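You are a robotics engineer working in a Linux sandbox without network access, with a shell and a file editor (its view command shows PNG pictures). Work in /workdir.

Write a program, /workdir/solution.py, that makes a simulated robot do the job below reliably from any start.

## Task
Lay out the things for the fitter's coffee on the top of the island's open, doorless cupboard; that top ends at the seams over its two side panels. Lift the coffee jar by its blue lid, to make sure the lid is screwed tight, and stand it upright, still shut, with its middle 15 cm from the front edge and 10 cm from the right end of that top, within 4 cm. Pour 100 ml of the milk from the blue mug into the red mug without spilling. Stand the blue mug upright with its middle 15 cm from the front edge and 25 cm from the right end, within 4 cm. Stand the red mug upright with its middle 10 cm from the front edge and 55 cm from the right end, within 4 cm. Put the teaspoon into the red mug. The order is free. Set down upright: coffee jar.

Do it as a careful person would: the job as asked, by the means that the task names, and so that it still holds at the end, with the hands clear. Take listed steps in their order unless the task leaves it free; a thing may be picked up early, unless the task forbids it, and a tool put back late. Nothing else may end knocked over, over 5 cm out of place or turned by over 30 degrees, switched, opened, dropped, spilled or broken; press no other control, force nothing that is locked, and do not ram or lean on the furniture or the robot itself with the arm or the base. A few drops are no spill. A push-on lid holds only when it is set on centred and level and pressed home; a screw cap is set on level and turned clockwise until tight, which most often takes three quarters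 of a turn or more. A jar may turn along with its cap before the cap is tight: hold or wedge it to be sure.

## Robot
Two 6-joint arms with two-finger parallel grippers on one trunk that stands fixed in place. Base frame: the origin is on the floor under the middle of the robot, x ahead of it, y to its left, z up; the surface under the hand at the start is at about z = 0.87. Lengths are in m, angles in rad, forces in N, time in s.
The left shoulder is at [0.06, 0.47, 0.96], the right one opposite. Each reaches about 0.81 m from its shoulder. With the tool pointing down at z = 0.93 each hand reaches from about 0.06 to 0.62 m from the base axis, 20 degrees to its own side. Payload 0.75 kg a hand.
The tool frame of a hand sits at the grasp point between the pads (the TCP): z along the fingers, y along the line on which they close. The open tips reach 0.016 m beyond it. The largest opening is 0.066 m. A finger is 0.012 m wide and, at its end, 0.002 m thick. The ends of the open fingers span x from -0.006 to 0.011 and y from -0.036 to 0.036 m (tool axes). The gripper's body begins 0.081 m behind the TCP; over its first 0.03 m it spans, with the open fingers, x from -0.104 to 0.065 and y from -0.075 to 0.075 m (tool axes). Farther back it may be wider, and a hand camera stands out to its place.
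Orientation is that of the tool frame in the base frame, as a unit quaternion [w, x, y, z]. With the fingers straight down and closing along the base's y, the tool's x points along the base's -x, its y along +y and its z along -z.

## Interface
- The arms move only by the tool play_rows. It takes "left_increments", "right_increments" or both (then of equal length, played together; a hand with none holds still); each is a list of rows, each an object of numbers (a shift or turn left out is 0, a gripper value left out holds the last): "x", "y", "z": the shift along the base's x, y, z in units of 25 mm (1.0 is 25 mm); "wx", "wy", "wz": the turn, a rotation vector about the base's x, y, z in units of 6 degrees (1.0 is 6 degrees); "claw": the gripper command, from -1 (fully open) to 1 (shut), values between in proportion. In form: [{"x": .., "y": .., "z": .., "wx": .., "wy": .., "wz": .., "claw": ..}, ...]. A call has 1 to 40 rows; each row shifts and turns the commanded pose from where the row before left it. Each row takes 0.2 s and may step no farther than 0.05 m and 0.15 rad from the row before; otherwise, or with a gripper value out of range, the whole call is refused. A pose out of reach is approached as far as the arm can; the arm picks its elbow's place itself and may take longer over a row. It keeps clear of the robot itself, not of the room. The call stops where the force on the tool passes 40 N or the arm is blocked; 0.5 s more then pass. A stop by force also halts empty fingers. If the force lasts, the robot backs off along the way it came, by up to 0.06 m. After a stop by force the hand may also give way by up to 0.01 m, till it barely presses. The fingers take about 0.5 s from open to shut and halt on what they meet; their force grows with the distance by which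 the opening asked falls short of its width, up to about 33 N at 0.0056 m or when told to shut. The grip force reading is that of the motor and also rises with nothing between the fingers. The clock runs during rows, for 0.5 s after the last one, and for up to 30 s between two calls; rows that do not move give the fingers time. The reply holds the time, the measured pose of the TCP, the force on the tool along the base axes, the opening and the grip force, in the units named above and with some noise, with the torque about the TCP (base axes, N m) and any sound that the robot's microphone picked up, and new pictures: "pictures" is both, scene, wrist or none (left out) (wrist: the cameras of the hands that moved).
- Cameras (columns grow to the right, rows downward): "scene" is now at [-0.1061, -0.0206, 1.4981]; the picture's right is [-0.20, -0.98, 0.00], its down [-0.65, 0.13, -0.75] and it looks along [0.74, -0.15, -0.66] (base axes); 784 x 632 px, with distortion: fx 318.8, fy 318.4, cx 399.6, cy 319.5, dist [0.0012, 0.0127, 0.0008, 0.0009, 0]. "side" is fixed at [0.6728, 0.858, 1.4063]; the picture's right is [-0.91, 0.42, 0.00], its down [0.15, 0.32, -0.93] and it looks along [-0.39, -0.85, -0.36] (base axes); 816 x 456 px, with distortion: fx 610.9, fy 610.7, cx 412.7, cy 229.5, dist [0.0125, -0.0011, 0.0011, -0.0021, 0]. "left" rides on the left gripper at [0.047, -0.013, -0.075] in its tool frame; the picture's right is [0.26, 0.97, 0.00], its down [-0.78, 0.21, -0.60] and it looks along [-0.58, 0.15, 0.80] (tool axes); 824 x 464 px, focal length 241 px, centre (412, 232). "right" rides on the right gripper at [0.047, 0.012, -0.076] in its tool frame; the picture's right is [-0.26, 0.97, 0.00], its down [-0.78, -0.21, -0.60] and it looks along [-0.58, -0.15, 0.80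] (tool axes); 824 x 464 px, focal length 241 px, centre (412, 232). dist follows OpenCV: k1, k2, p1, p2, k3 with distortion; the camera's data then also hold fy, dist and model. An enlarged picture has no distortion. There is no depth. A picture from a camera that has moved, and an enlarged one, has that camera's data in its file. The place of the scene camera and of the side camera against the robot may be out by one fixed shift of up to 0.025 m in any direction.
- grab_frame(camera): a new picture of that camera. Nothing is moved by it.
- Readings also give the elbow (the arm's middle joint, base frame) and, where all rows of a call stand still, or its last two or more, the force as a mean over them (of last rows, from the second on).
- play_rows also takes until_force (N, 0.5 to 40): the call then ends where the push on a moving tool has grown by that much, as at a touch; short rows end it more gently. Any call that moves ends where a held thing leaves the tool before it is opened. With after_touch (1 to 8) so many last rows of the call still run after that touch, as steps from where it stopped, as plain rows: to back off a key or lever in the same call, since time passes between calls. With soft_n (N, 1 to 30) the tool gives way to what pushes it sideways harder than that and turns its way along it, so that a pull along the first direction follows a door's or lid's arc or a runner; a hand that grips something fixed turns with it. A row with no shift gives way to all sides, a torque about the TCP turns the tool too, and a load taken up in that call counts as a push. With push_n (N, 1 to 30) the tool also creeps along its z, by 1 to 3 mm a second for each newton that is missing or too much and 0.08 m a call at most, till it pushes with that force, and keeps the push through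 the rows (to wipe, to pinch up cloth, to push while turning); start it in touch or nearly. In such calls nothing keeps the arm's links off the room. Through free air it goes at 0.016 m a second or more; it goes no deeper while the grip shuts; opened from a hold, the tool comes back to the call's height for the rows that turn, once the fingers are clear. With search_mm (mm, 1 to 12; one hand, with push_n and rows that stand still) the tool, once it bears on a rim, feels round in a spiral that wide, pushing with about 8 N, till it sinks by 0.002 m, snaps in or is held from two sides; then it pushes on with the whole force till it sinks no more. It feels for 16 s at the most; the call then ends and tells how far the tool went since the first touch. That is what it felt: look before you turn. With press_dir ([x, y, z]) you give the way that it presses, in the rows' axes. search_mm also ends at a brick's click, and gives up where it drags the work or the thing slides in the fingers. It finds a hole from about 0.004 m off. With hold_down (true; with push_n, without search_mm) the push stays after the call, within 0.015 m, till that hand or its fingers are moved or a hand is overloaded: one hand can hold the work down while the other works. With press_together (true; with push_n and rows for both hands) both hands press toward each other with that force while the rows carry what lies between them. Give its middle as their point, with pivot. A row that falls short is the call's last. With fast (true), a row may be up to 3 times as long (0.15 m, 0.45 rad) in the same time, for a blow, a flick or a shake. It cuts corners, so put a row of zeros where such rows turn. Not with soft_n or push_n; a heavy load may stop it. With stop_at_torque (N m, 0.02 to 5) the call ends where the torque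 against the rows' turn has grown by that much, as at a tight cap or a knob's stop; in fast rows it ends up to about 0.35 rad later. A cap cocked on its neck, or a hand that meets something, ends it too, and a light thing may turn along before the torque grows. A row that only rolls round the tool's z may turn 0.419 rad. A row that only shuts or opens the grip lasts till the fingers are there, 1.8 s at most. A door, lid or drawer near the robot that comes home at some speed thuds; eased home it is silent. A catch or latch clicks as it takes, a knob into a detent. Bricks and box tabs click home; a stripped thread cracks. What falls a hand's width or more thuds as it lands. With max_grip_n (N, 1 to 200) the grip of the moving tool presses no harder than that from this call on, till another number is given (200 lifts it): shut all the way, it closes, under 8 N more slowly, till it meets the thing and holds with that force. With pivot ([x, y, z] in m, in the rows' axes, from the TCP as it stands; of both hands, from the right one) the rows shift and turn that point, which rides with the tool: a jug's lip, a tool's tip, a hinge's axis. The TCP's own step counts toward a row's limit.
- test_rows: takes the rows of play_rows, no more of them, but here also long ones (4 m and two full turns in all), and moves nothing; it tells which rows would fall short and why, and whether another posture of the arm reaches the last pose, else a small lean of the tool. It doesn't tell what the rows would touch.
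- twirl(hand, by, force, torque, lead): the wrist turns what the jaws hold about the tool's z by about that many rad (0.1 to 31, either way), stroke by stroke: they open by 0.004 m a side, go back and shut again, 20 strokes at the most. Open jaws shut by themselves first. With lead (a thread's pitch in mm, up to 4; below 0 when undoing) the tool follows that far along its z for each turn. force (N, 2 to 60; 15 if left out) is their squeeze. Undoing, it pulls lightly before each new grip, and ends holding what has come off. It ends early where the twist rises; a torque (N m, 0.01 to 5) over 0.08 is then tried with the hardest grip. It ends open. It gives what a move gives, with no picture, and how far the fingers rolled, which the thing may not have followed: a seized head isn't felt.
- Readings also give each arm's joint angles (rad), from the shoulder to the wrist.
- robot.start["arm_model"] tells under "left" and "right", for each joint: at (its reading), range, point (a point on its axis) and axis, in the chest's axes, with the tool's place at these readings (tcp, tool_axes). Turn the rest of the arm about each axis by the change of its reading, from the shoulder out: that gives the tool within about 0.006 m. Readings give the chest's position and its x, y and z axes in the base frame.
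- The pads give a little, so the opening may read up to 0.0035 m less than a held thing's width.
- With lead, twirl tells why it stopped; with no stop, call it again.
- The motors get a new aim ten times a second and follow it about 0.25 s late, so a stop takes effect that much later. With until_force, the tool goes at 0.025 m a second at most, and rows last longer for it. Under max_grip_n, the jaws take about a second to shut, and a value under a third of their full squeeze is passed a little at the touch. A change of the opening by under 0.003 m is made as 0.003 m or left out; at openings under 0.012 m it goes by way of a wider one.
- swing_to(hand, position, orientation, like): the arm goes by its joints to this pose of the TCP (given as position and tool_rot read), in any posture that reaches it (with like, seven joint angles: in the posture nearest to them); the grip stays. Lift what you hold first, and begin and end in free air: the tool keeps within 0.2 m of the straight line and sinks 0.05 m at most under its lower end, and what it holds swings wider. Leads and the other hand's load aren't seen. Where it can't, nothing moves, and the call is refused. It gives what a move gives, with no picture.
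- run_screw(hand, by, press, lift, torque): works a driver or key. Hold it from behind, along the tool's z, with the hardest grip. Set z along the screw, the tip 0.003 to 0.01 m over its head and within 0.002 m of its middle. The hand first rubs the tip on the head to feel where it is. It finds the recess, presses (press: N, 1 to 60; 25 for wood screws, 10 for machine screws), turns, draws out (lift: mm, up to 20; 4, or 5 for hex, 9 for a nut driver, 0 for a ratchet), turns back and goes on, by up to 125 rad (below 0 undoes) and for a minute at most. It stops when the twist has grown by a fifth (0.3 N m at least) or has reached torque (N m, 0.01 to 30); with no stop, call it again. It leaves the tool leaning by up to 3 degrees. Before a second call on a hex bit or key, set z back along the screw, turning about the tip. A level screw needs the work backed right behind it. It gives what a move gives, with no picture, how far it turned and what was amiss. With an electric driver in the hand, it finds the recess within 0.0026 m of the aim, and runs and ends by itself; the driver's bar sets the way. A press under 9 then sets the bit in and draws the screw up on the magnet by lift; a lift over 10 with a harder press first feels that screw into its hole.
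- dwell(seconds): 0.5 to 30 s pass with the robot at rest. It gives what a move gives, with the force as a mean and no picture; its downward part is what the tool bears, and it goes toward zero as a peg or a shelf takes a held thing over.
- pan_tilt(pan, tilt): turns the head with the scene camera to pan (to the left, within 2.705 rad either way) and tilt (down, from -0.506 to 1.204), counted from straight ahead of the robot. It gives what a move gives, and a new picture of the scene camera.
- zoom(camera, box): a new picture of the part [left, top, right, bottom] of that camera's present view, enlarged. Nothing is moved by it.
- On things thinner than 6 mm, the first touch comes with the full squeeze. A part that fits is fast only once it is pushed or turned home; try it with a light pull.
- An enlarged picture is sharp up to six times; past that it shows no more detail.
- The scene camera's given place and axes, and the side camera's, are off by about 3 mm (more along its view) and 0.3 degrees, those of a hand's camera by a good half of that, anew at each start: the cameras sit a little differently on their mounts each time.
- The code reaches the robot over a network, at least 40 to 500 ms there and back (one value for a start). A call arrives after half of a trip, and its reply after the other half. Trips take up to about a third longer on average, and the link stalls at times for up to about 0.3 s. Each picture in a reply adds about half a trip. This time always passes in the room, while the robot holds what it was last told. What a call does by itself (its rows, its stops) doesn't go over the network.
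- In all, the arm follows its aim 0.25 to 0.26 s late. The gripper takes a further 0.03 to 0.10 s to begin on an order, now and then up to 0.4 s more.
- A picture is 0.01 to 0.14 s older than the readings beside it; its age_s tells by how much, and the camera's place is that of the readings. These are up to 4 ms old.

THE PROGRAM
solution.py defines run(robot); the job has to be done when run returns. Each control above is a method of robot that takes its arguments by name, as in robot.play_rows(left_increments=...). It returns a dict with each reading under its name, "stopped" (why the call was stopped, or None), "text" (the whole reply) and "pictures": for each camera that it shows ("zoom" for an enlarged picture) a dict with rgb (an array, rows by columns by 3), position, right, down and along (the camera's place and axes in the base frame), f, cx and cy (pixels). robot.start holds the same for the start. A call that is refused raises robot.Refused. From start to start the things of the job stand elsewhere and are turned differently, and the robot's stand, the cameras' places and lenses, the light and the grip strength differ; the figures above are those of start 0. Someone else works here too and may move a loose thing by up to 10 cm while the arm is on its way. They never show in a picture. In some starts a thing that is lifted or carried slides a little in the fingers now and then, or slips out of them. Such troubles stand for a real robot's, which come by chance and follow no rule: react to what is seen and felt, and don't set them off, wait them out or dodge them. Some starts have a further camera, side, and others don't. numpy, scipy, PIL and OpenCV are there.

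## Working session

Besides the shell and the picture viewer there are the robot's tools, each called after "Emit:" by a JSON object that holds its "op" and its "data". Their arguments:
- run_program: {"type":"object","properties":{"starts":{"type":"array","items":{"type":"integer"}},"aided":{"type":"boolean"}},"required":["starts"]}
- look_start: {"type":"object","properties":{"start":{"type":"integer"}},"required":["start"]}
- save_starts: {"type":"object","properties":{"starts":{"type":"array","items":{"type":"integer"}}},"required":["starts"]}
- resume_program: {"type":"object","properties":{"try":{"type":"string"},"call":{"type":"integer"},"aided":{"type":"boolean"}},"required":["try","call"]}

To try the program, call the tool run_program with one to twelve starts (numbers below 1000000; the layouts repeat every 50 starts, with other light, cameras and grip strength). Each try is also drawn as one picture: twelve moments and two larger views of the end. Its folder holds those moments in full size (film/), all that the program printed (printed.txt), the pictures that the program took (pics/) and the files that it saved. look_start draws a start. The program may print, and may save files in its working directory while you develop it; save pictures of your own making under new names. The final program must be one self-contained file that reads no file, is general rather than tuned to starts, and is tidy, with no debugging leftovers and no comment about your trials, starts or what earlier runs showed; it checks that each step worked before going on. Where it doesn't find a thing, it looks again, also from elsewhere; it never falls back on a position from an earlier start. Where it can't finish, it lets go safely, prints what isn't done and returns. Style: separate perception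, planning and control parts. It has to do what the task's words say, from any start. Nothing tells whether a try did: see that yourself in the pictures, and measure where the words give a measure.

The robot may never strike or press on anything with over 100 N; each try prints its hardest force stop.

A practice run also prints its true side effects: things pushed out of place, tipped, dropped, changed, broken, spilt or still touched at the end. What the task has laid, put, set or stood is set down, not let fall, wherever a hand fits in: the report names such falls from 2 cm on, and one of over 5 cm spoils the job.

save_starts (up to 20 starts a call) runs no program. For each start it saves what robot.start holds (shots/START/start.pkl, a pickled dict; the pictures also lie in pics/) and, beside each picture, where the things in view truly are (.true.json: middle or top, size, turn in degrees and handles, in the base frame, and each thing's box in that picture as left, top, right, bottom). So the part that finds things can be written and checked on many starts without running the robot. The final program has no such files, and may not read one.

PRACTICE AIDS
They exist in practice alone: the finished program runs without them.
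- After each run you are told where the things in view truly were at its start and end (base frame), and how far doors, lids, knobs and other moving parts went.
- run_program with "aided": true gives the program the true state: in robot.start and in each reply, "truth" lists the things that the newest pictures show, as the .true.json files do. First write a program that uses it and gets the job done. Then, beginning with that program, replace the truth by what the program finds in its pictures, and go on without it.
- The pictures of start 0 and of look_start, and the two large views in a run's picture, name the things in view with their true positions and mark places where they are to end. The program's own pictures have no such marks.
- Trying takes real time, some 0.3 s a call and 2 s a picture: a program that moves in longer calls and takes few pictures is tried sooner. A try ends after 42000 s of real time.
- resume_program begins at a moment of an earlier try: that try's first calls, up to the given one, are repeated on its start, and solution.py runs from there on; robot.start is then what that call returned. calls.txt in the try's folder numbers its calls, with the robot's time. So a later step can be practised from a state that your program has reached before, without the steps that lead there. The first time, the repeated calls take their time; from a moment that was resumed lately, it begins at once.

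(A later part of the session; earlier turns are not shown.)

```bash
cd /workdir; awk '/PRINT While pouring the milk: the mugs are not ready/{exit} {print}' runs/021_start14/log.txt | grep -v "lid in tool" | sed -n '8,200p' | cut -c1-200
```

```text
[18 t28]  sight coffee 1.00 off [10.1  8.2  0.9] slant [-1.8 -2.7  0. ] head 0
[20 t29]  sight coffee 0.95 off [10.2  7.2  1.1] slant [-1.8 -2.4  0. ] head 0
[21 t31]  shut w 64.6 shift [ 0.4  0.  -0.1]
[23 t33]  hold 0.99 w 64.6 moved [ 6.4 -0.1  8.5] [ 0.2  1.1 -0.1]
[25 t36]  hold 0.99 w 64.6 moved [ 0.1 -0.2 -0.1] [-0.3 -0.3  0.1]
[28 t40]  hold 0.99 w 64.6 moved [0. 0. 0.] [ 0.1  0.  -0. ]
[30 t42]  locate True 0.74 off [16.1  5.2 -2.6] slant [-2.  -2.3 -0. ] tilt 1.3
[33 t46]  touch exp 9.6 went 5.0 calls 2
[38 t54] survey blue[138 580]50 red[172 437]15 teaspoon[ 75 272]-71 coffee[156  98]0
[38 t54] PLAN left blue mug Put lean 0 az -80 end [ 55. 410.]
[41 t61]  sight blue 0.90 off [12.6 -4.1  0.8] slant [-0.4  0.5 -0. ] head 55
[43 t64]  sight blue 0.86 off [13.2 -4.6  0.9] slant [-1.   0.3  0. ] head 55
[46 t69]  shut w 5.1 shift [-0.4  0.4  0.1]
[48 t70]  hold 0.67 w 5.1 moved [ 0.4  0.4 -1.1] [-0.7 -0.3 -0. ]
[50 t74]  hold 0.74 w 5.1 moved [ 0. -0.  0.] [-0.4  0.3 -0. ]
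[52 t74]  locate True 0.79 off [16.6 -2.9 -4.5] slant [-1.6 -0.1  0. ] tilt 1.1
[55 t80]  touch exp 6.6 went 0.3 calls 2
[60 t90] survey red[167 346]10 teaspoon[ 75 272]-71 coffee[156  98]0 blue[ 56 414]135
[60 t90] PLAN left red mug Put lean 20 az 80 end [100.  540.5]
[63 t98]  sight red 0.77 off [ 9.3 -1.6  2. ] slant [-1.5 -1.1  0. ] head 10
[65 t100]  sight red 0.83 off [10.3 -1.7  2.4] slant [-1.5 -0.9  0. ] head 10
[69 t105]  shut w 5.4 shift [-0.1 -0.4  0.1]
[71 t107]  hold 0.60 w 5.4 moved [ 1.9 -1.3 -0.6] [-0.9 -0.4 -0.3]
[73 t111]  hold 0.60 w 5.0 moved [-1.1  0.3  1.9] [0.7 2.1 0.2]
[75 t111]  locate True 0.47 off [14.6 -1.8 -5.8] slant [-1.3 -0.8  0. ] tilt 2.9
[78 t117]  touch exp 9.7 went 3.5 calls 2
[83 t126] survey teaspoon[ 75 271]-71 coffee[156  98]0 blue[ 57 414]140 red[106 547]110
[86 t132]  sight blue 0.95 off [13.8 -2.7  2.4] slant [-1.8  0.4  0. ] head 140
[87 t138]  level 49.2 plain 0.82 ml 162
[87 t138]  level 50.0 plain 0.61 ml 164
[87 t138] GAUGE all 163.0383782731471 blue 163.0383782731471 red 0.0
[88 t138] survey teaspoon[ 75 271]-71 coffee[156  98]0 blue[ 57 414]140 red[105 547]110
[88 t138] PLAN left blue mug Pour lean 0 az 80 end 70.0
[91 t146]  sight blue 0.92 off [10.8 -2.3  2.9] slant [-1.9  0.5  0. ] head 140
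[93 t149]  sight blue 0.89 off [10.8 -2.9  3.2] slant [-2.   0.5  0. ] head 140
[95 t152]  shut w 5.1 shift [ 0.   0.5 -1.7]
[97 t154]  hold 0.75 w 5.1 moved [ 0.4 -0.3 -1.1] [ 1.5 -0.1  0. ]
[99 t158]  hold 0.72 w 4.8 moved [ 0.4 -0.2  6.8] [-0.6  0.7  0. ]
[101 t158] PRINT While pouring the milk: the red mug is not where it was seen.
[101 t158] RECOVER [('blue mug', True, 0.0048), (None, False, 0.066)] fit 0.37
[104 t165]  locate True 0.47 off [13.2 -2.6 -2.4] slant [-1.4 -0.4  0. ] tilt 1.5
[107 t169]  touch exp 6.5 went 1.6 calls 2
[112 t179] survey teaspoon[ 75 271]-71 coffee[156  98]0 red[106 547]110 blue[ 75 430]145
[112 t179] PLAN left blue mug Pour lean 0 az 125 end 70.0
[115 t187]  sight blue 0.97 off [10.5 -3.   3.1] slant [-1.8  0.4  0. ] head 145
[119 t192]   move left [-0.  -2.3 -0.2] [-0.2 -0.8 -1.9] [ 0.4 -0.  -2.2] [ 0.7 -0.   1.5]
[120 t192]  sight blue 0.97 off [10.9 -3.5  2.8] slant [-1.8  0.2  0. ] head 145
[122 t195]  shut w 4.1 shift [ 0.  -0.3 -1.2]
[124 t197]  hold 0.85 w 4.1 moved [ 0.8 -1.1 -0.7] [-0.   0.3 -0. ]
[126 t201]  hold 0.83 w 4.1 moved [-0.   0.  -0.1] [-0.  -0.1  0. ]
[128 t201] PRINT While pouring the milk: the red mug is not where it was seen.
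[128 t201] RECOVER [('blue mug', True, 0.0041), (None, False, 0.066)] fit 0.34
[131 t207]  locate True 0.63 off [13.9 -2.6  5.7] slant [-1.1 -3.2  0. ] tilt 3.9
[134 t211]  touch exp 8.2 went -0.8 calls 2
[139 t221] survey teaspoon[ 75 271]-71 coffee[156  98]0 red[106 547]110 blue[ 74 437]125
[139 t221] PLAN left blue mug Pour lean 0 az -115 end 70.0
[142 t230]  sight blue 0.97 off [11.3 -3.4  2.6] slant [-1.4 -0.1  0. ] head 125
[144 t233]  sight blue 0.98 off [12.  -4.5  2.7] slant [-1.5 -0.2  0. ] head 125
[146 t236]  shut w 3.6 shift [-0.3  0.  -2.4]
[148 t238]  hold 0.88 w 3.6 moved [-1.  -0.3 -2. ] [ 1.6  0.2 -0. ]
[150 t245]  hold 0.86 w 3.6 moved [ 0.2 -0.   6.6] [ 0.2 -2.2 -0.1]
[152 t245]  locate True 0.70 off [16.2 -1.1 -1.7] slant [-1.2 -1.2  0.8] tilt 39.0
[155 t249]  locate True 0.68 off [16.2 -0.6 -2.1] slant [-1.2 -1.2  0.7] tilt 38.5
[157 t255]  FULL want 72.5 read 72.8 seen 72.3 q 0.69 d [-4.9 -2.4  2.1] [72, 0]
[159 t261] STOPPED stopped in row 11 (left hand): the held thing left the tool; the commanded pose  [[0.372, 0.116, 1.173], [0.267, -0.505, 1.164]]
[159 t261] SOUND ['heard: thud']
[159 t261] PRINT While pouring the milk: the blue mug slipped out of the fingers.
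[159 t261] RECOVER [('blue mug', True, 0.0), (None, False, 0.066)] fit 0.68
[162 t266]   move left [ 0.6  0.7 -6.8]
[176 t298] survey teaspoon[ 75 271]-71 coffee[156  98]0 red[107 548]110
```

```bash
cd /workdir; grep -v "lid in tool" runs/021_start2/log.txt | grep -E "PLAN|PRINT|STOPPED|shut|hold|survey|RECOVER|locate|touch|GAUGE|FULL" | cut -c1-170
```

```text
[5 t11] survey coffee[221 138]0 blue[158 539]-180 red[128 393]-85 teaspoon[ 75 280]176
[5 t11] PLAN right coffee jar Put lean 9 az 15 end [150. 100.]
[19 t29]  shut w 64.5 shift [0.8 0.4 0. ]
[21 t31]  hold 0.99 w 64.5 moved [-4.6 -0.2  0.4] [ 0.7  0.8 -0.1]
[23 t33]  hold 1.00 w 64.5 moved [-0.1  0.  -0. ] [ 0.   0.1 -0. ]
[26 t37]  hold 1.00 w 64.5 moved [ 0.  -0.1  0.1] [-0.1 -0.1  0. ]
[28 t39]  locate True 0.78 off [-18.7   1.4   1.2] slant [-1.3  2.3 -0. ] tilt 1.8
[32 t44]  touch exp 8.6 went 10.0 calls 3
[37 t51] survey blue[158 539]180 red[128 393]-85 teaspoon[ 75 280]176 coffee[148 100]0
[37 t51] PLAN left blue mug Put lean 0 az -125 end [225. 530.]
[45 t67]  shut w 3.7 shift [-0.8 -0.7 -0.9]
[47 t68]  hold 0.79 w 3.7 moved [ 0.2  0.8 -1. ] [-0.3 -0.1 -0. ]
[49 t72]  hold 0.86 w 3.5 moved [ 1.2 -0.3 19.5] [-1.6 -0.8 -0.1]
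[51 t72]  locate True 0.67 off [-21.1   1.5   1. ] slant [-1.5 -0.4 -0. ] tilt 2.3
[53 t76] STOPPED stopped in row 1 (left hand): the held thing left the tool; the commanded pose i [[0.458, 0.154, 0.989], [0.267, -0.507, 1.161]]
[53 t76] PRINT While standing the red mug in its place: the blue mug slipped out of the fingers.
[53 t76] RECOVER [('blue mug', True, 0.0), (None, False, 0.066)] fit 0.67
[58 t86] survey red[128 393]-85 teaspoon[ 75 280]176 coffee[148 100]0 blue[221 533]-105
[58 t86] PLAN left red mug Put lean 10 az -110 end [109.2 547.5]
[65 t100]  shut w 5.1 shift [-0.4 -0.5 -0.7]
[67 t101]  hold 0.81 w 5.1 moved [ 1.8  1.4 -2.2] [1.8 1.7 0.3]
[69 t106]  hold 0.79 w 5.1 moved [-0.2 -0.1  0.2] [-0.3  0.3 -0. ]
[71 t106]  locate True 0.71 off [-20.2   3.7  -2. ] slant [-2.7  1.   0. ] tilt 3.5
[74 t112]  touch exp 10.1 went 8.5 calls 2
[79 t121] survey teaspoon[ 75 280]176 coffee[148 100]0 blue[221 534]-105 red[111 548]160
[83 t132] GAUGE all 132.01986258393592 blue 132.01986258393592 red 0.0
[84 t132] survey teaspoon[ 75 280]176 coffee[148 100]0 blue[221 534]-105 red[111 548]160
[84 t132] PLAN left blue mug Pour lean 0 az -115 end 70.0
[91 t146]  shut w 4.0 shift [ 1.  -0.1 -0.6]
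[93 t148]  hold 0.85 w 3.7 moved [-1.6 -0.3 -0.5] [2.  0.3 0. ]
[95 t154]  hold 0.90 w 3.5 moved [-0.6 -0.2  9.5] [-0.4  7.   0.3]
[97 t154]  locate True 0.73 off [-16.    2.9   3.8] slant [-1.3 -0.7  0.5] tilt 42.8
[99 t157]  locate True 0.72 off [-16.1   3.8   4. ] slant [-1.1 -0.8  0.5] tilt 43.4
[101 t163]  FULL want 79.6 read 80.0 seen 79.7 q 0.76 d [-6.  -3.3  4.3] [80, 0]
[104 t171]  hold 0.90 w 3.5 moved [0.1 0.1 0.3] [ 0.5 -0.  -0.1]
[106 t171]  locate True 0.60 off [-21.2   0.5   2.7] slant [-1.4 -0.4  0.5] tilt 0.6
[110 t177]  touch exp 10.2 went 10.8 calls 3
[115 t188] survey teaspoon[ 75 280]176 coffee[148 100]0 red[111 549]160 blue[169 453]-60
[123 t210] GAUGE all 132.01986258393592 blue 28.36559431614556 red 103.65426826779036
[124 t210] survey teaspoon[ 75 280]176 coffee[148 100]-0 red[111 549]160 blue[169 453]-60
[124 t210] PLAN right teaspoon Dip lean 0 az 180 end [45. 81.]
[137 t233]  touch exp 9.7 went 9.9 calls 3
[138 t234]  shut w 8.1 shift [-0.5 -0.3  0.1]
[139 t236]  hold 0.71 w 8.4 moved [0. 0. 0.] [0. 0. 0.]
[140 t238] STOPPED stopped in row 4 (right hand): the held thing left the tool; the commanded pose  [[0.267, 0.507, 1.16], [0.396, -0.129, 0.984]]
[140 t238] PRINT While putting the spoon into the red mug: the teaspoon slipped out of the fingers.
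[140 t238] RECOVER [(None, False, 0.0656), ('teaspoon', True, 0.0)] fit 0.71
[145 t248] survey coffee[148 100]-0 red[111 549]160 blue[169 453]-60 teaspoon[ 83 283]176
[145 t248] PLAN right teaspoon Dip lean 0 az 180 end [45. 74.]
[157 t268]  touch exp 11.2 went 11.2 calls 3
[158 t269]  shut w 7.9 shift [-0.4  2.9  0. ]
[159 t270]  hold 0.67 w 7.9 moved [0. 0. 0.] [0. 0. 0.]
[160 t278]  hold 0.67 w 7.9 moved [0. 0. 0.] [0. 0. 0.]
[167 t285]  hold 0.54 w 2.0 moved [0. 0. 0.] [0. 0. 0.]
[176 t306] survey coffee[148 100]-0 red[111 549]160 blue[169 453]-60 teaspoon[111 549]15
[176 t306] PLAN right blue mug Put lean 35 az -121 end [152.5 259.2]
[185 t321]  shut w 5.7 shift [ 1.4  0.2 -0.7]
[187 t322]  hold 0.69 w 5.7 moved [-0.8  0.6  1.2] [-1.4 -0.9  1. ]
[189 t327]  hold 0.70 w 5.7 moved [-0. -0. -0.] [-0.1 -0.2  0. ]
[191 t327]  locate True 0.49 off [-13.5   1.   -0.9] slant [-3.8 -0.9 -0.1] tilt 3.9
[194 t331]  touch exp 13.6 went 12.1 calls 2
[199 t341] survey coffee[148 100]0 red[111 549]160 teaspoon[111 549]15 blue[156 261]-110
[199 t341] PRINT The coffee things are laid out.
```

View /workdir/runs/021_start14/film.png

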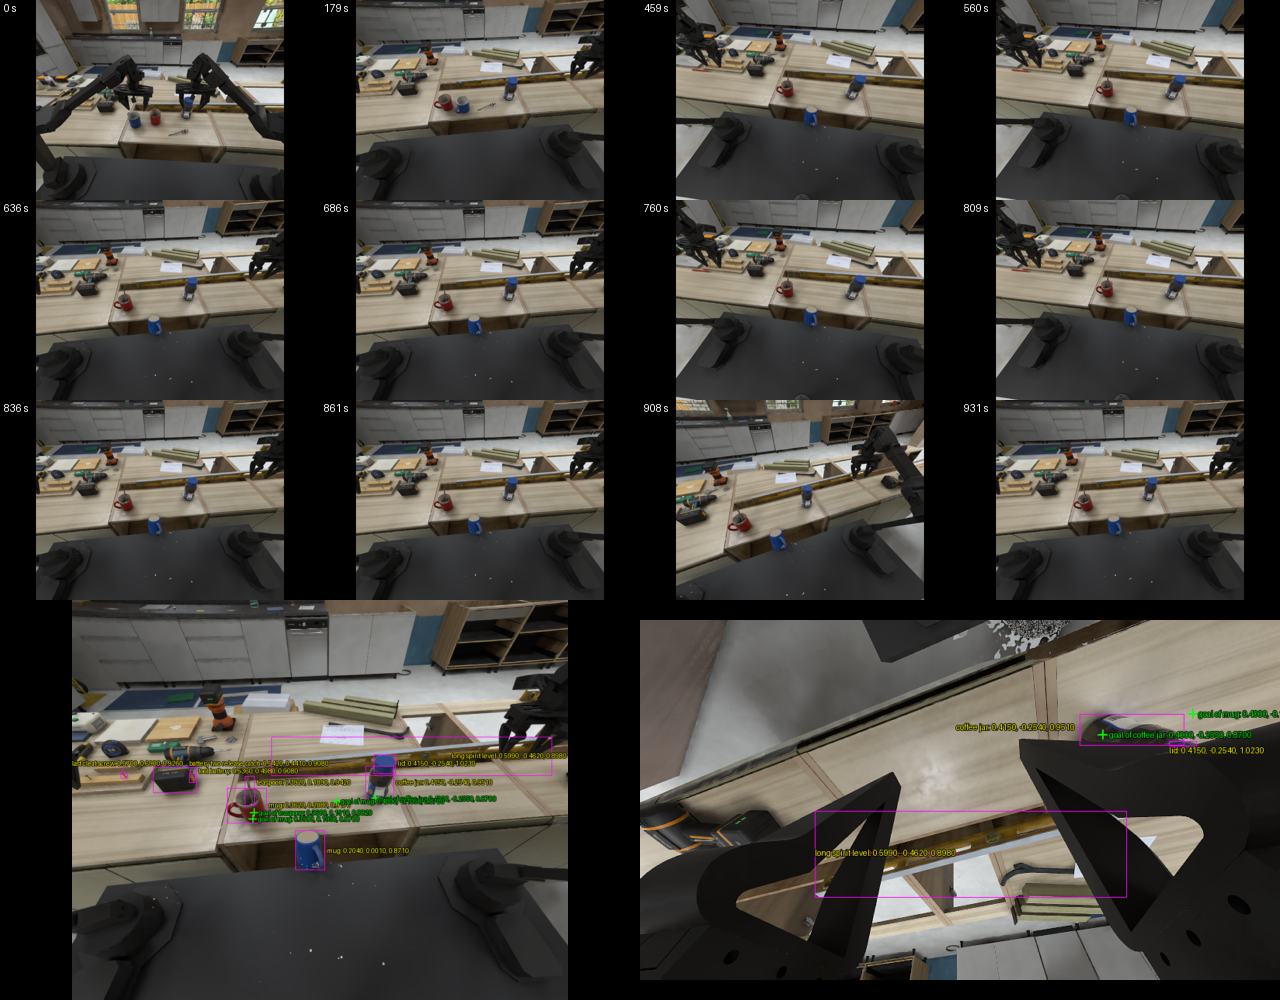

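```bash
cd /workdir; awk '/PLAN right teaspoon/{p=1} p{print}' runs/021_start10/log.txt | cut -c1-190 | head -90; echo ======; awk '/teaspoon (Dip|Put)/{p=1} p{print}' runs/021_start11/log.txt | cut -c1-230 | head -40
```

```text
[139 t270] PLAN right teaspoon Dip lean 0 az 180 end [30. 74.]
[142 t276]  sight teaspoon 0.80 off [-19.9  -0.5  -0.7] slant [ 3.  3. -0.] head 64
[144 t280]  sight teaspoon 0.77 off [-19.   -0.8  -0.7] slant [ 3.  3. -0.] head 64
[148 t287]    force right [-3. -4. 38.] elbow 2.33
[149 t288]  touch exp 11.4 went 11.4 calls 3
[150 t289] STOPPED stopped in row 1 (right hand): the force on the tool passed its limit at 40 N (t [[0.267, 0.507, 1.159], [0.281, -0.327, 0.886]]
[150 t289] PRINT While putting the spoon into the red mug: the right arm stopped: stopped in row 1 (right hand): the force on the tool passed its limit at 40 N (the readings are from after t
[150 t289] RECOVER [(None, False, 0.066), ('teaspoon', False, 0.0138)] fit 0.77
[155 t299] survey teaspoon[ 36 176]64 coffee[151  99]0 red[116 554]-165 blue[210 572]10
[155 t299] PLAN right teaspoon Dip lean 15 az 180 end [30. 81.]
[158 t305]  sight teaspoon 0.73 off [-16.1   5.5  -0.7] slant [ 3.  3. -0.] head 65
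[162 t311]  sight teaspoon 0.72 off [-17.1   2.   -0.7] slant [ 3.  3. -0.] head 64
[165 t317]    force right [-4. -8. 38.] elbow 2.475
[166 t318]  touch exp 11.5 went 9.8 calls 2
[167 t319] STOPPED stopped in row 1 (right hand): the force on the tool passed its limit at 44 N (t [[0.267, 0.507, 1.16], [0.278, -0.325, 0.889]]
[167 t319] PRINT While putting the spoon into the red mug: the right arm stopped: stopped in row 1 (right hand): the force on the tool passed its limit at 44 N (the readings are from after t
[167 t319] RECOVER [(None, False, 0.066), ('teaspoon', False, 0.0223)] fit 0.72
[172 t328] survey teaspoon[ 36 177]64 coffee[151  99]0 red[116 554]-165 blue[210 572]10
[172 t328] PLAN right teaspoon Dip lean 0 az 180 end [30. 74.]
[175 t334]  sight teaspoon 0.78 off [-20.   -0.7  -0.7] slant [ 3.  3. -0.] head 63
[177 t338]  sight teaspoon 0.76 off [-19.1  -1.4  -0.7] slant [ 3.  3. -0.] head 63
[181 t346] STOPPED stopped in row 2 (right hand): the force on the tool passed its limit at 46 N (t [[0.267, 0.507, 1.16], [0.278, -0.324, 0.886]]
[181 t346] PRINT While putting the spoon into the red mug: the right arm stopped: stopped in row 2 (right hand): the force on the tool passed its limit at 46 N (the readings are from after t
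[181 t346] RECOVER [(None, False, 0.066), ('teaspoon', False, 0.0323)] fit 0.76
[186 t355] survey teaspoon[ 36 177]64 coffee[151  99]0 red[116 554]-165 blue[210 572]10
[186 t355] PLAN right teaspoon Dip lean 15 az 180 end [30. 81.]
[189 t361]  sight teaspoon 0.74 off [-16.8   4.6  -0.7] slant [ 3.  3. -0.] head 64
[192 t366]  sight teaspoon 0.72 off [-17.6   1.   -0.7] slant [ 3.  3. -0.] head 63
[196 t373]  touch exp 11.2 went 9.8 calls 2
[197 t374] STOPPED stopped in row 1 (right hand): the force on the tool passed its limit at 58 N (t [[0.268, 0.507, 1.16], [0.277, -0.323, 0.888]]
[197 t374] PRINT While putting the spoon into the red mug: the right arm stopped: stopped in row 1 (right hand): the force on the tool passed its limit at 58 N (the readings are from after t
[197 t374] RECOVER [(None, False, 0.066), ('teaspoon', False, 0.0132)] fit 0.72
[202 t383] survey teaspoon[ 35 179]63 coffee[151  99]0 red[116 554]-165 blue[210 572]10
[202 t383] PLAN left red mug Put lean 0 az -115 end [ 55. 590.]
[205 t403]  sight red 0.87 off [-24.8   2.1   1.2] slant [-0.2 -0.6 -0.1] head -165
[207 t407]  sight red 0.90 off [-24.2   1.2   2. ] slant [-0.3 -0.4 -0.1] head -165
[209 t411]  shut w 4.6 shift [ 0.6 -0.6 -0.9]
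[211 t413]  hold 0.81 w 4.5 moved [-1.5 -0.2 -0.5] [1.8 0.7 0. ]
[213 t416]  hold 0.79 w 4.5 moved [0.  0.2 0.2] [ 0.1 -0.  -0. ]
[215 t416]  locate True 0.80 off [-18.4   1.5  -2.9] slant [-0.3 -0.2 -0.1] tilt 0.3
[218 t423]  touch exp 7.6 went 3.8 calls 2
[223 t435] survey teaspoon[ 35 178]63 coffee[151  99]0 blue[210 572]10 red[ 58 593]-160
[223 t435] PLAN left blue mug Put lean 10 az 95 end [ 72. 430.]
[226 t443]  sight blue 0.91 off [-25.4   3.2   1.2] slant [-0.  -1.5 -0.1] head 0
[228 t447]  sight blue 0.98 off [-23.5   2.4   2.7] slant [-0.1 -0.6 -0.1] head -0
[233 t454]   move left [-1.3  0.5 -2.5] [ 0.1  0.2 -2.5] [-1.   1.4 -2.9] [ 0.7 -0.  -2.1] [-1.7  0.2 -3.2]
[234 t456]  shut w 3.9 shift [-0.2  0.3  0.3]
[236 t457]  hold 0.81 w 3.9 moved [ 0.2 -1.3 -2.4] [-0.6  1.  -0.1]
[238 t462]  hold 0.80 w 3.9 moved [-0.1 -0.1 -0.1] [0.1 0.  0. ]
[240 t462]  locate True 0.69 off [-18.9   2.4  -3.7] slant [-0.2 -0.3 -0.1] tilt 0.5
[243 t470]  touch exp 6.2 went 0.3 calls 2
[248 t482] survey teaspoon[ 35 178]63 coffee[151  99]0 red[ 58 593]-160 blue[ 73 430]-20
[248 t482] PLAN right blue mug Put lean 0 az -110 end [143.3 256.7]
[251 t490]  sight blue 0.97 off [-18.1  -4.9  -0.2] slant [-0.9  4.   0.1] head -25
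[254 t496]  sight blue 0.96 off [-17.6  -4.9  -0.2] slant [-0.9  4.   0.1] head -25
[256 t500]  shut w 5.1 shift [ 0.4  0.4 -0.4]
[258 t502]  hold 0.86 w 5.0 moved [0.  0.1 1.1] [-1.7  0.   0. ]
[260 t507]  hold 0.83 w 5.0 moved [-0.  -0.   0.1] [-0.2 -0.1  0. ]
[262 t507]  locate False 0.46 off [-17.6  -4.9  -0.2] slant [-0.9  4.   0.1] tilt 0.5
[266 t515]  touch exp 8.1 went 7.6 calls 3
[271 t525] survey teaspoon[ 35 179]63 coffee[151  99]0 red[ 58 593]-160 blue[148 251]-40
[271 t525] PLAN left red mug Put lean 0 az 85 end [108.2 545.2]
[274 t533]  sight red 0.82 off [-20.3   2.4   1.1] slant [-0.8  2.1 -0.1] head -160
[277 t538]  sight red 0.84 off [-22.5   1.4   1.6] slant [-0.7 -0.2 -0.1] head -160
[280 t544]  shut w 3.6 shift [ 0.6 -0.4  1.9]
[282 t545]  hold 0.76 w 3.6 moved [-0.4  1.   1.5] [-0.9  0.2 -0.1]
[284 t549]  hold 0.77 w 3.6 moved [-0.1 -0.2  0.3] [-0.2 -0.   0. ]
[286 t549]  locate False 0.39 off [-22.5   1.4   1.6] slant [-0.7 -0.2 -0.1] tilt 0.3
[290 t557]  touch exp 5.5 went 5.4 calls 3
[295 t570] survey teaspoon[ 35 178]63 coffee[151  99]0 blue[148 251]-40 red[106 547]150
[295 t570] PLAN right teaspoon Dip lean 0 az 180 end [30. 74.]
[298 t576]  sight teaspoon 0.69 off [-14.6  12.6  -0.2] slant [-0.9  4.   0.1] head 62
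[300 t580]  sight teaspoon 0.63 off [-15.2   8.1  -0.2] slant [-0.9  4.   0.1] head 61
[304 t587]    force right [ 3. -1. 38.] elbow 2.267
[305 t588]  touch exp 11.4 went 12.0 calls 3
[306 t590]  shut w 7.5 shift [-2.2  2.  -0.1]
[307 t592]   move right [ 1.  -1.2 -5.8]
[307 t592]  hold 0.63 w 7.5 moved [0. 0. 0.] [0. 0. 0.]
[308 t599]  hold 0.63 w 7.5 moved [0. 0. 0.] [0. 0. 0.]
[310 t599]  sight red 0.27 off [ -5.5  -4.  -10.3] slant [-0.8  4.   0.1] head 150
[310 t599]   spoon believed [ 391.5  109.1 1078.2] 73 red [388.2  89.4 870. ] ([0.369, 0.118, 1.088], -141.0, 71) [([0.422, -0.213, 0.917], -42.0, 0), ([0.351, 0.102, 0.917], 150.0, 0)]
[313 t603]  sight red 0.48 off [-4.6 -5.3 -8. ] slant [-0.1  4.1  0.1] head 150
[313 t603]   spoon believed [ 401.8   98.6 1071.1] 74 red [388.2  89.4 870. ] ([0.38, 0.106, 1.083], -141.0, 72) [([0.422, -0.213, 0.917], -42.0, 0), ([0.351, 0.102, 0.917], 150.0, 0)]
[315 t609]  hold 0.48 w 7.5 moved [0. 0. 0.] [0. 0. 0.]
[322 t627]  sight red 0.88 off [-23.7   1.3   1.5] slant [-0.3 -0.2 -0.1] head 150
[323 t633]  standing 30 1.00
[323 t633]  standing 35 1.00
[324 t633] survey coffee[151  99]0 blue[148 251]-40 red[106 547]150 teaspoon[106 547]40
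[324 t633] PRINT The coffee things are laid out.
======
[110 t210] PLAN left teaspoon Dip lean 15 az 180 end [270.  74.]
[113 t219]  sight teaspoon 0.73 off [ 10.6 -18.9   0.1] slant [ 1.  -1.4  0.1] head -62
[116 t225]  sight teaspoon 0.69 off [  7.  -14.1   0.1] slant [ 1.  -1.4  0.1] head -62
[121 t233]  touch exp 12.4 went 14.0 calls 3
[122 t234]  shut w 8.2 shift [-9.2 -4.6  0.3]
[123 t236]   move left [ 7.8  2.7 -3.5]
[123 t236]  hold 0.69 w 8.2 moved [0. 0. 0.] [0. 0. 0.]
[125 t247]  hold 0.69 w 8.2 moved [0. 0. 0.] [0. 0. 0.]
[127 t247]  sight red 0.46 off [ -7.3 -15.3  -3.6] slant [ 0.7 -1.5  0.1] head 70
[127 t247]   spoon believed [ 377.5  139.4 1080. ] 72 red [358.3 151.8 870. ] ([0.375, 0.123, 1.08], 74.0, 76) [([0.415, 0.044, 0.917], 39.0, 0), ([0.371, 0.153, 0.917], 71.0, 0)]
[132 t254]   move left [ 1.5 -0.7 -7.9] [-0.5 -0.1 -2.6] [-0.7 -0.3  2.9] [ 0.4 -0.1  2.3] [ 0.   0.1 -0.2]
[133 t254]  sight red 0.62 off [ -7.5 -14.9  -4.4] slant [ 0.5 -1.4  0.1] head 70
[133 t254]   spoon believed [ 358.7  135.7 1073.6] 74 red [358.3 151.8 870. ] ([0.357, 0.12, 1.073], 72.0, 77) [([0.415, 0.044, 0.917], 39.0, 0), ([0.371, 0.153, 0.917], 71.0, 0)]
[135 t260]  hold 0.62 w 8.2 moved [0. 0. 0.] [0. 0. 0.]
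[142 t277]  sight red 0.85 off [ 11.1 -13.5   0.2] slant [ 0.8 -1.2  0.1] head 75
[143 t282]  standing 210 0.40
[143 t282]  standing 255 0.84
[143 t282] PRINT While putting the spoon into the red mug: the spoon can't be seen in the red mug.
[143 t282] RECOVER [(None, False, 0.0659), (None, False, 0.0659)] fit 0.85
[153 t306] survey coffee[150 100]0 red[102 538]70 blue[139 434]40 teaspoon[263 417]89
[156 t312]  sight red 0.86 off [ 10.8 -14.6   0.2] slant [ 1.1 -1.3  0.1] head 75
[157 t317]  standing 215 0.40
[157 t317]  standing 260 0.75
[157 t317] PRINT While putting the spoon into the red mug: no way was found to handle the teaspoon.
[157 t317] RECOVER [(None, False, 0.0659), (None, False, 0.0659)] fit 0.86
[167 t346] survey coffee[150 100]-0 red[102 538]70 blue[139 434]40 teaspoon[260 453]96
[170 t352]  sight red 0.85 off [ 10.5 -14.1   0.2] slant [ 1.  -1.3  0.1] head 75
[171 t358]  standing 215 0.40
[171 t358]  standing 245 0.88
[171 t358] PRINT While putting the spoon into the red mug: no way was found to handle the teaspoon.
[171 t358] RECOVER [(None, False, 0.0659), (None, False, 0.0659)] fit 0.85
[181 t387] survey coffee[150 100]-0 red[102 538]70 blue[139 434]40 teaspoon[262 416]94
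[184 t392]  sight red 0.86 off [ 10.7 -14.5   0.2] slant [ 1.1 -1.3  0.1] head 75
[185 t398]  standing 215 0.40
[185 t398]  standing 255 0.76
[185 t398] PRINT While putting the spoon into the red mug: no way was found to handle the teaspoon.
[185 t398] RECOVER [(None, False, 0.0659), (None, False, 0.0659)] fit 0.86
[195 t426] survey coffee[150 100]0 red[102 538]70 blue[139 434]40 teaspoon[262 562]94
[195 t426] PLAN right blue mug Put lean 20 az -110 end [140.8 252.5]
[198 t435]  sight blue 0.89 off [ 3.7 -8.3  4. ] slant [ 0.3 -0.8  0. ] head 40
```

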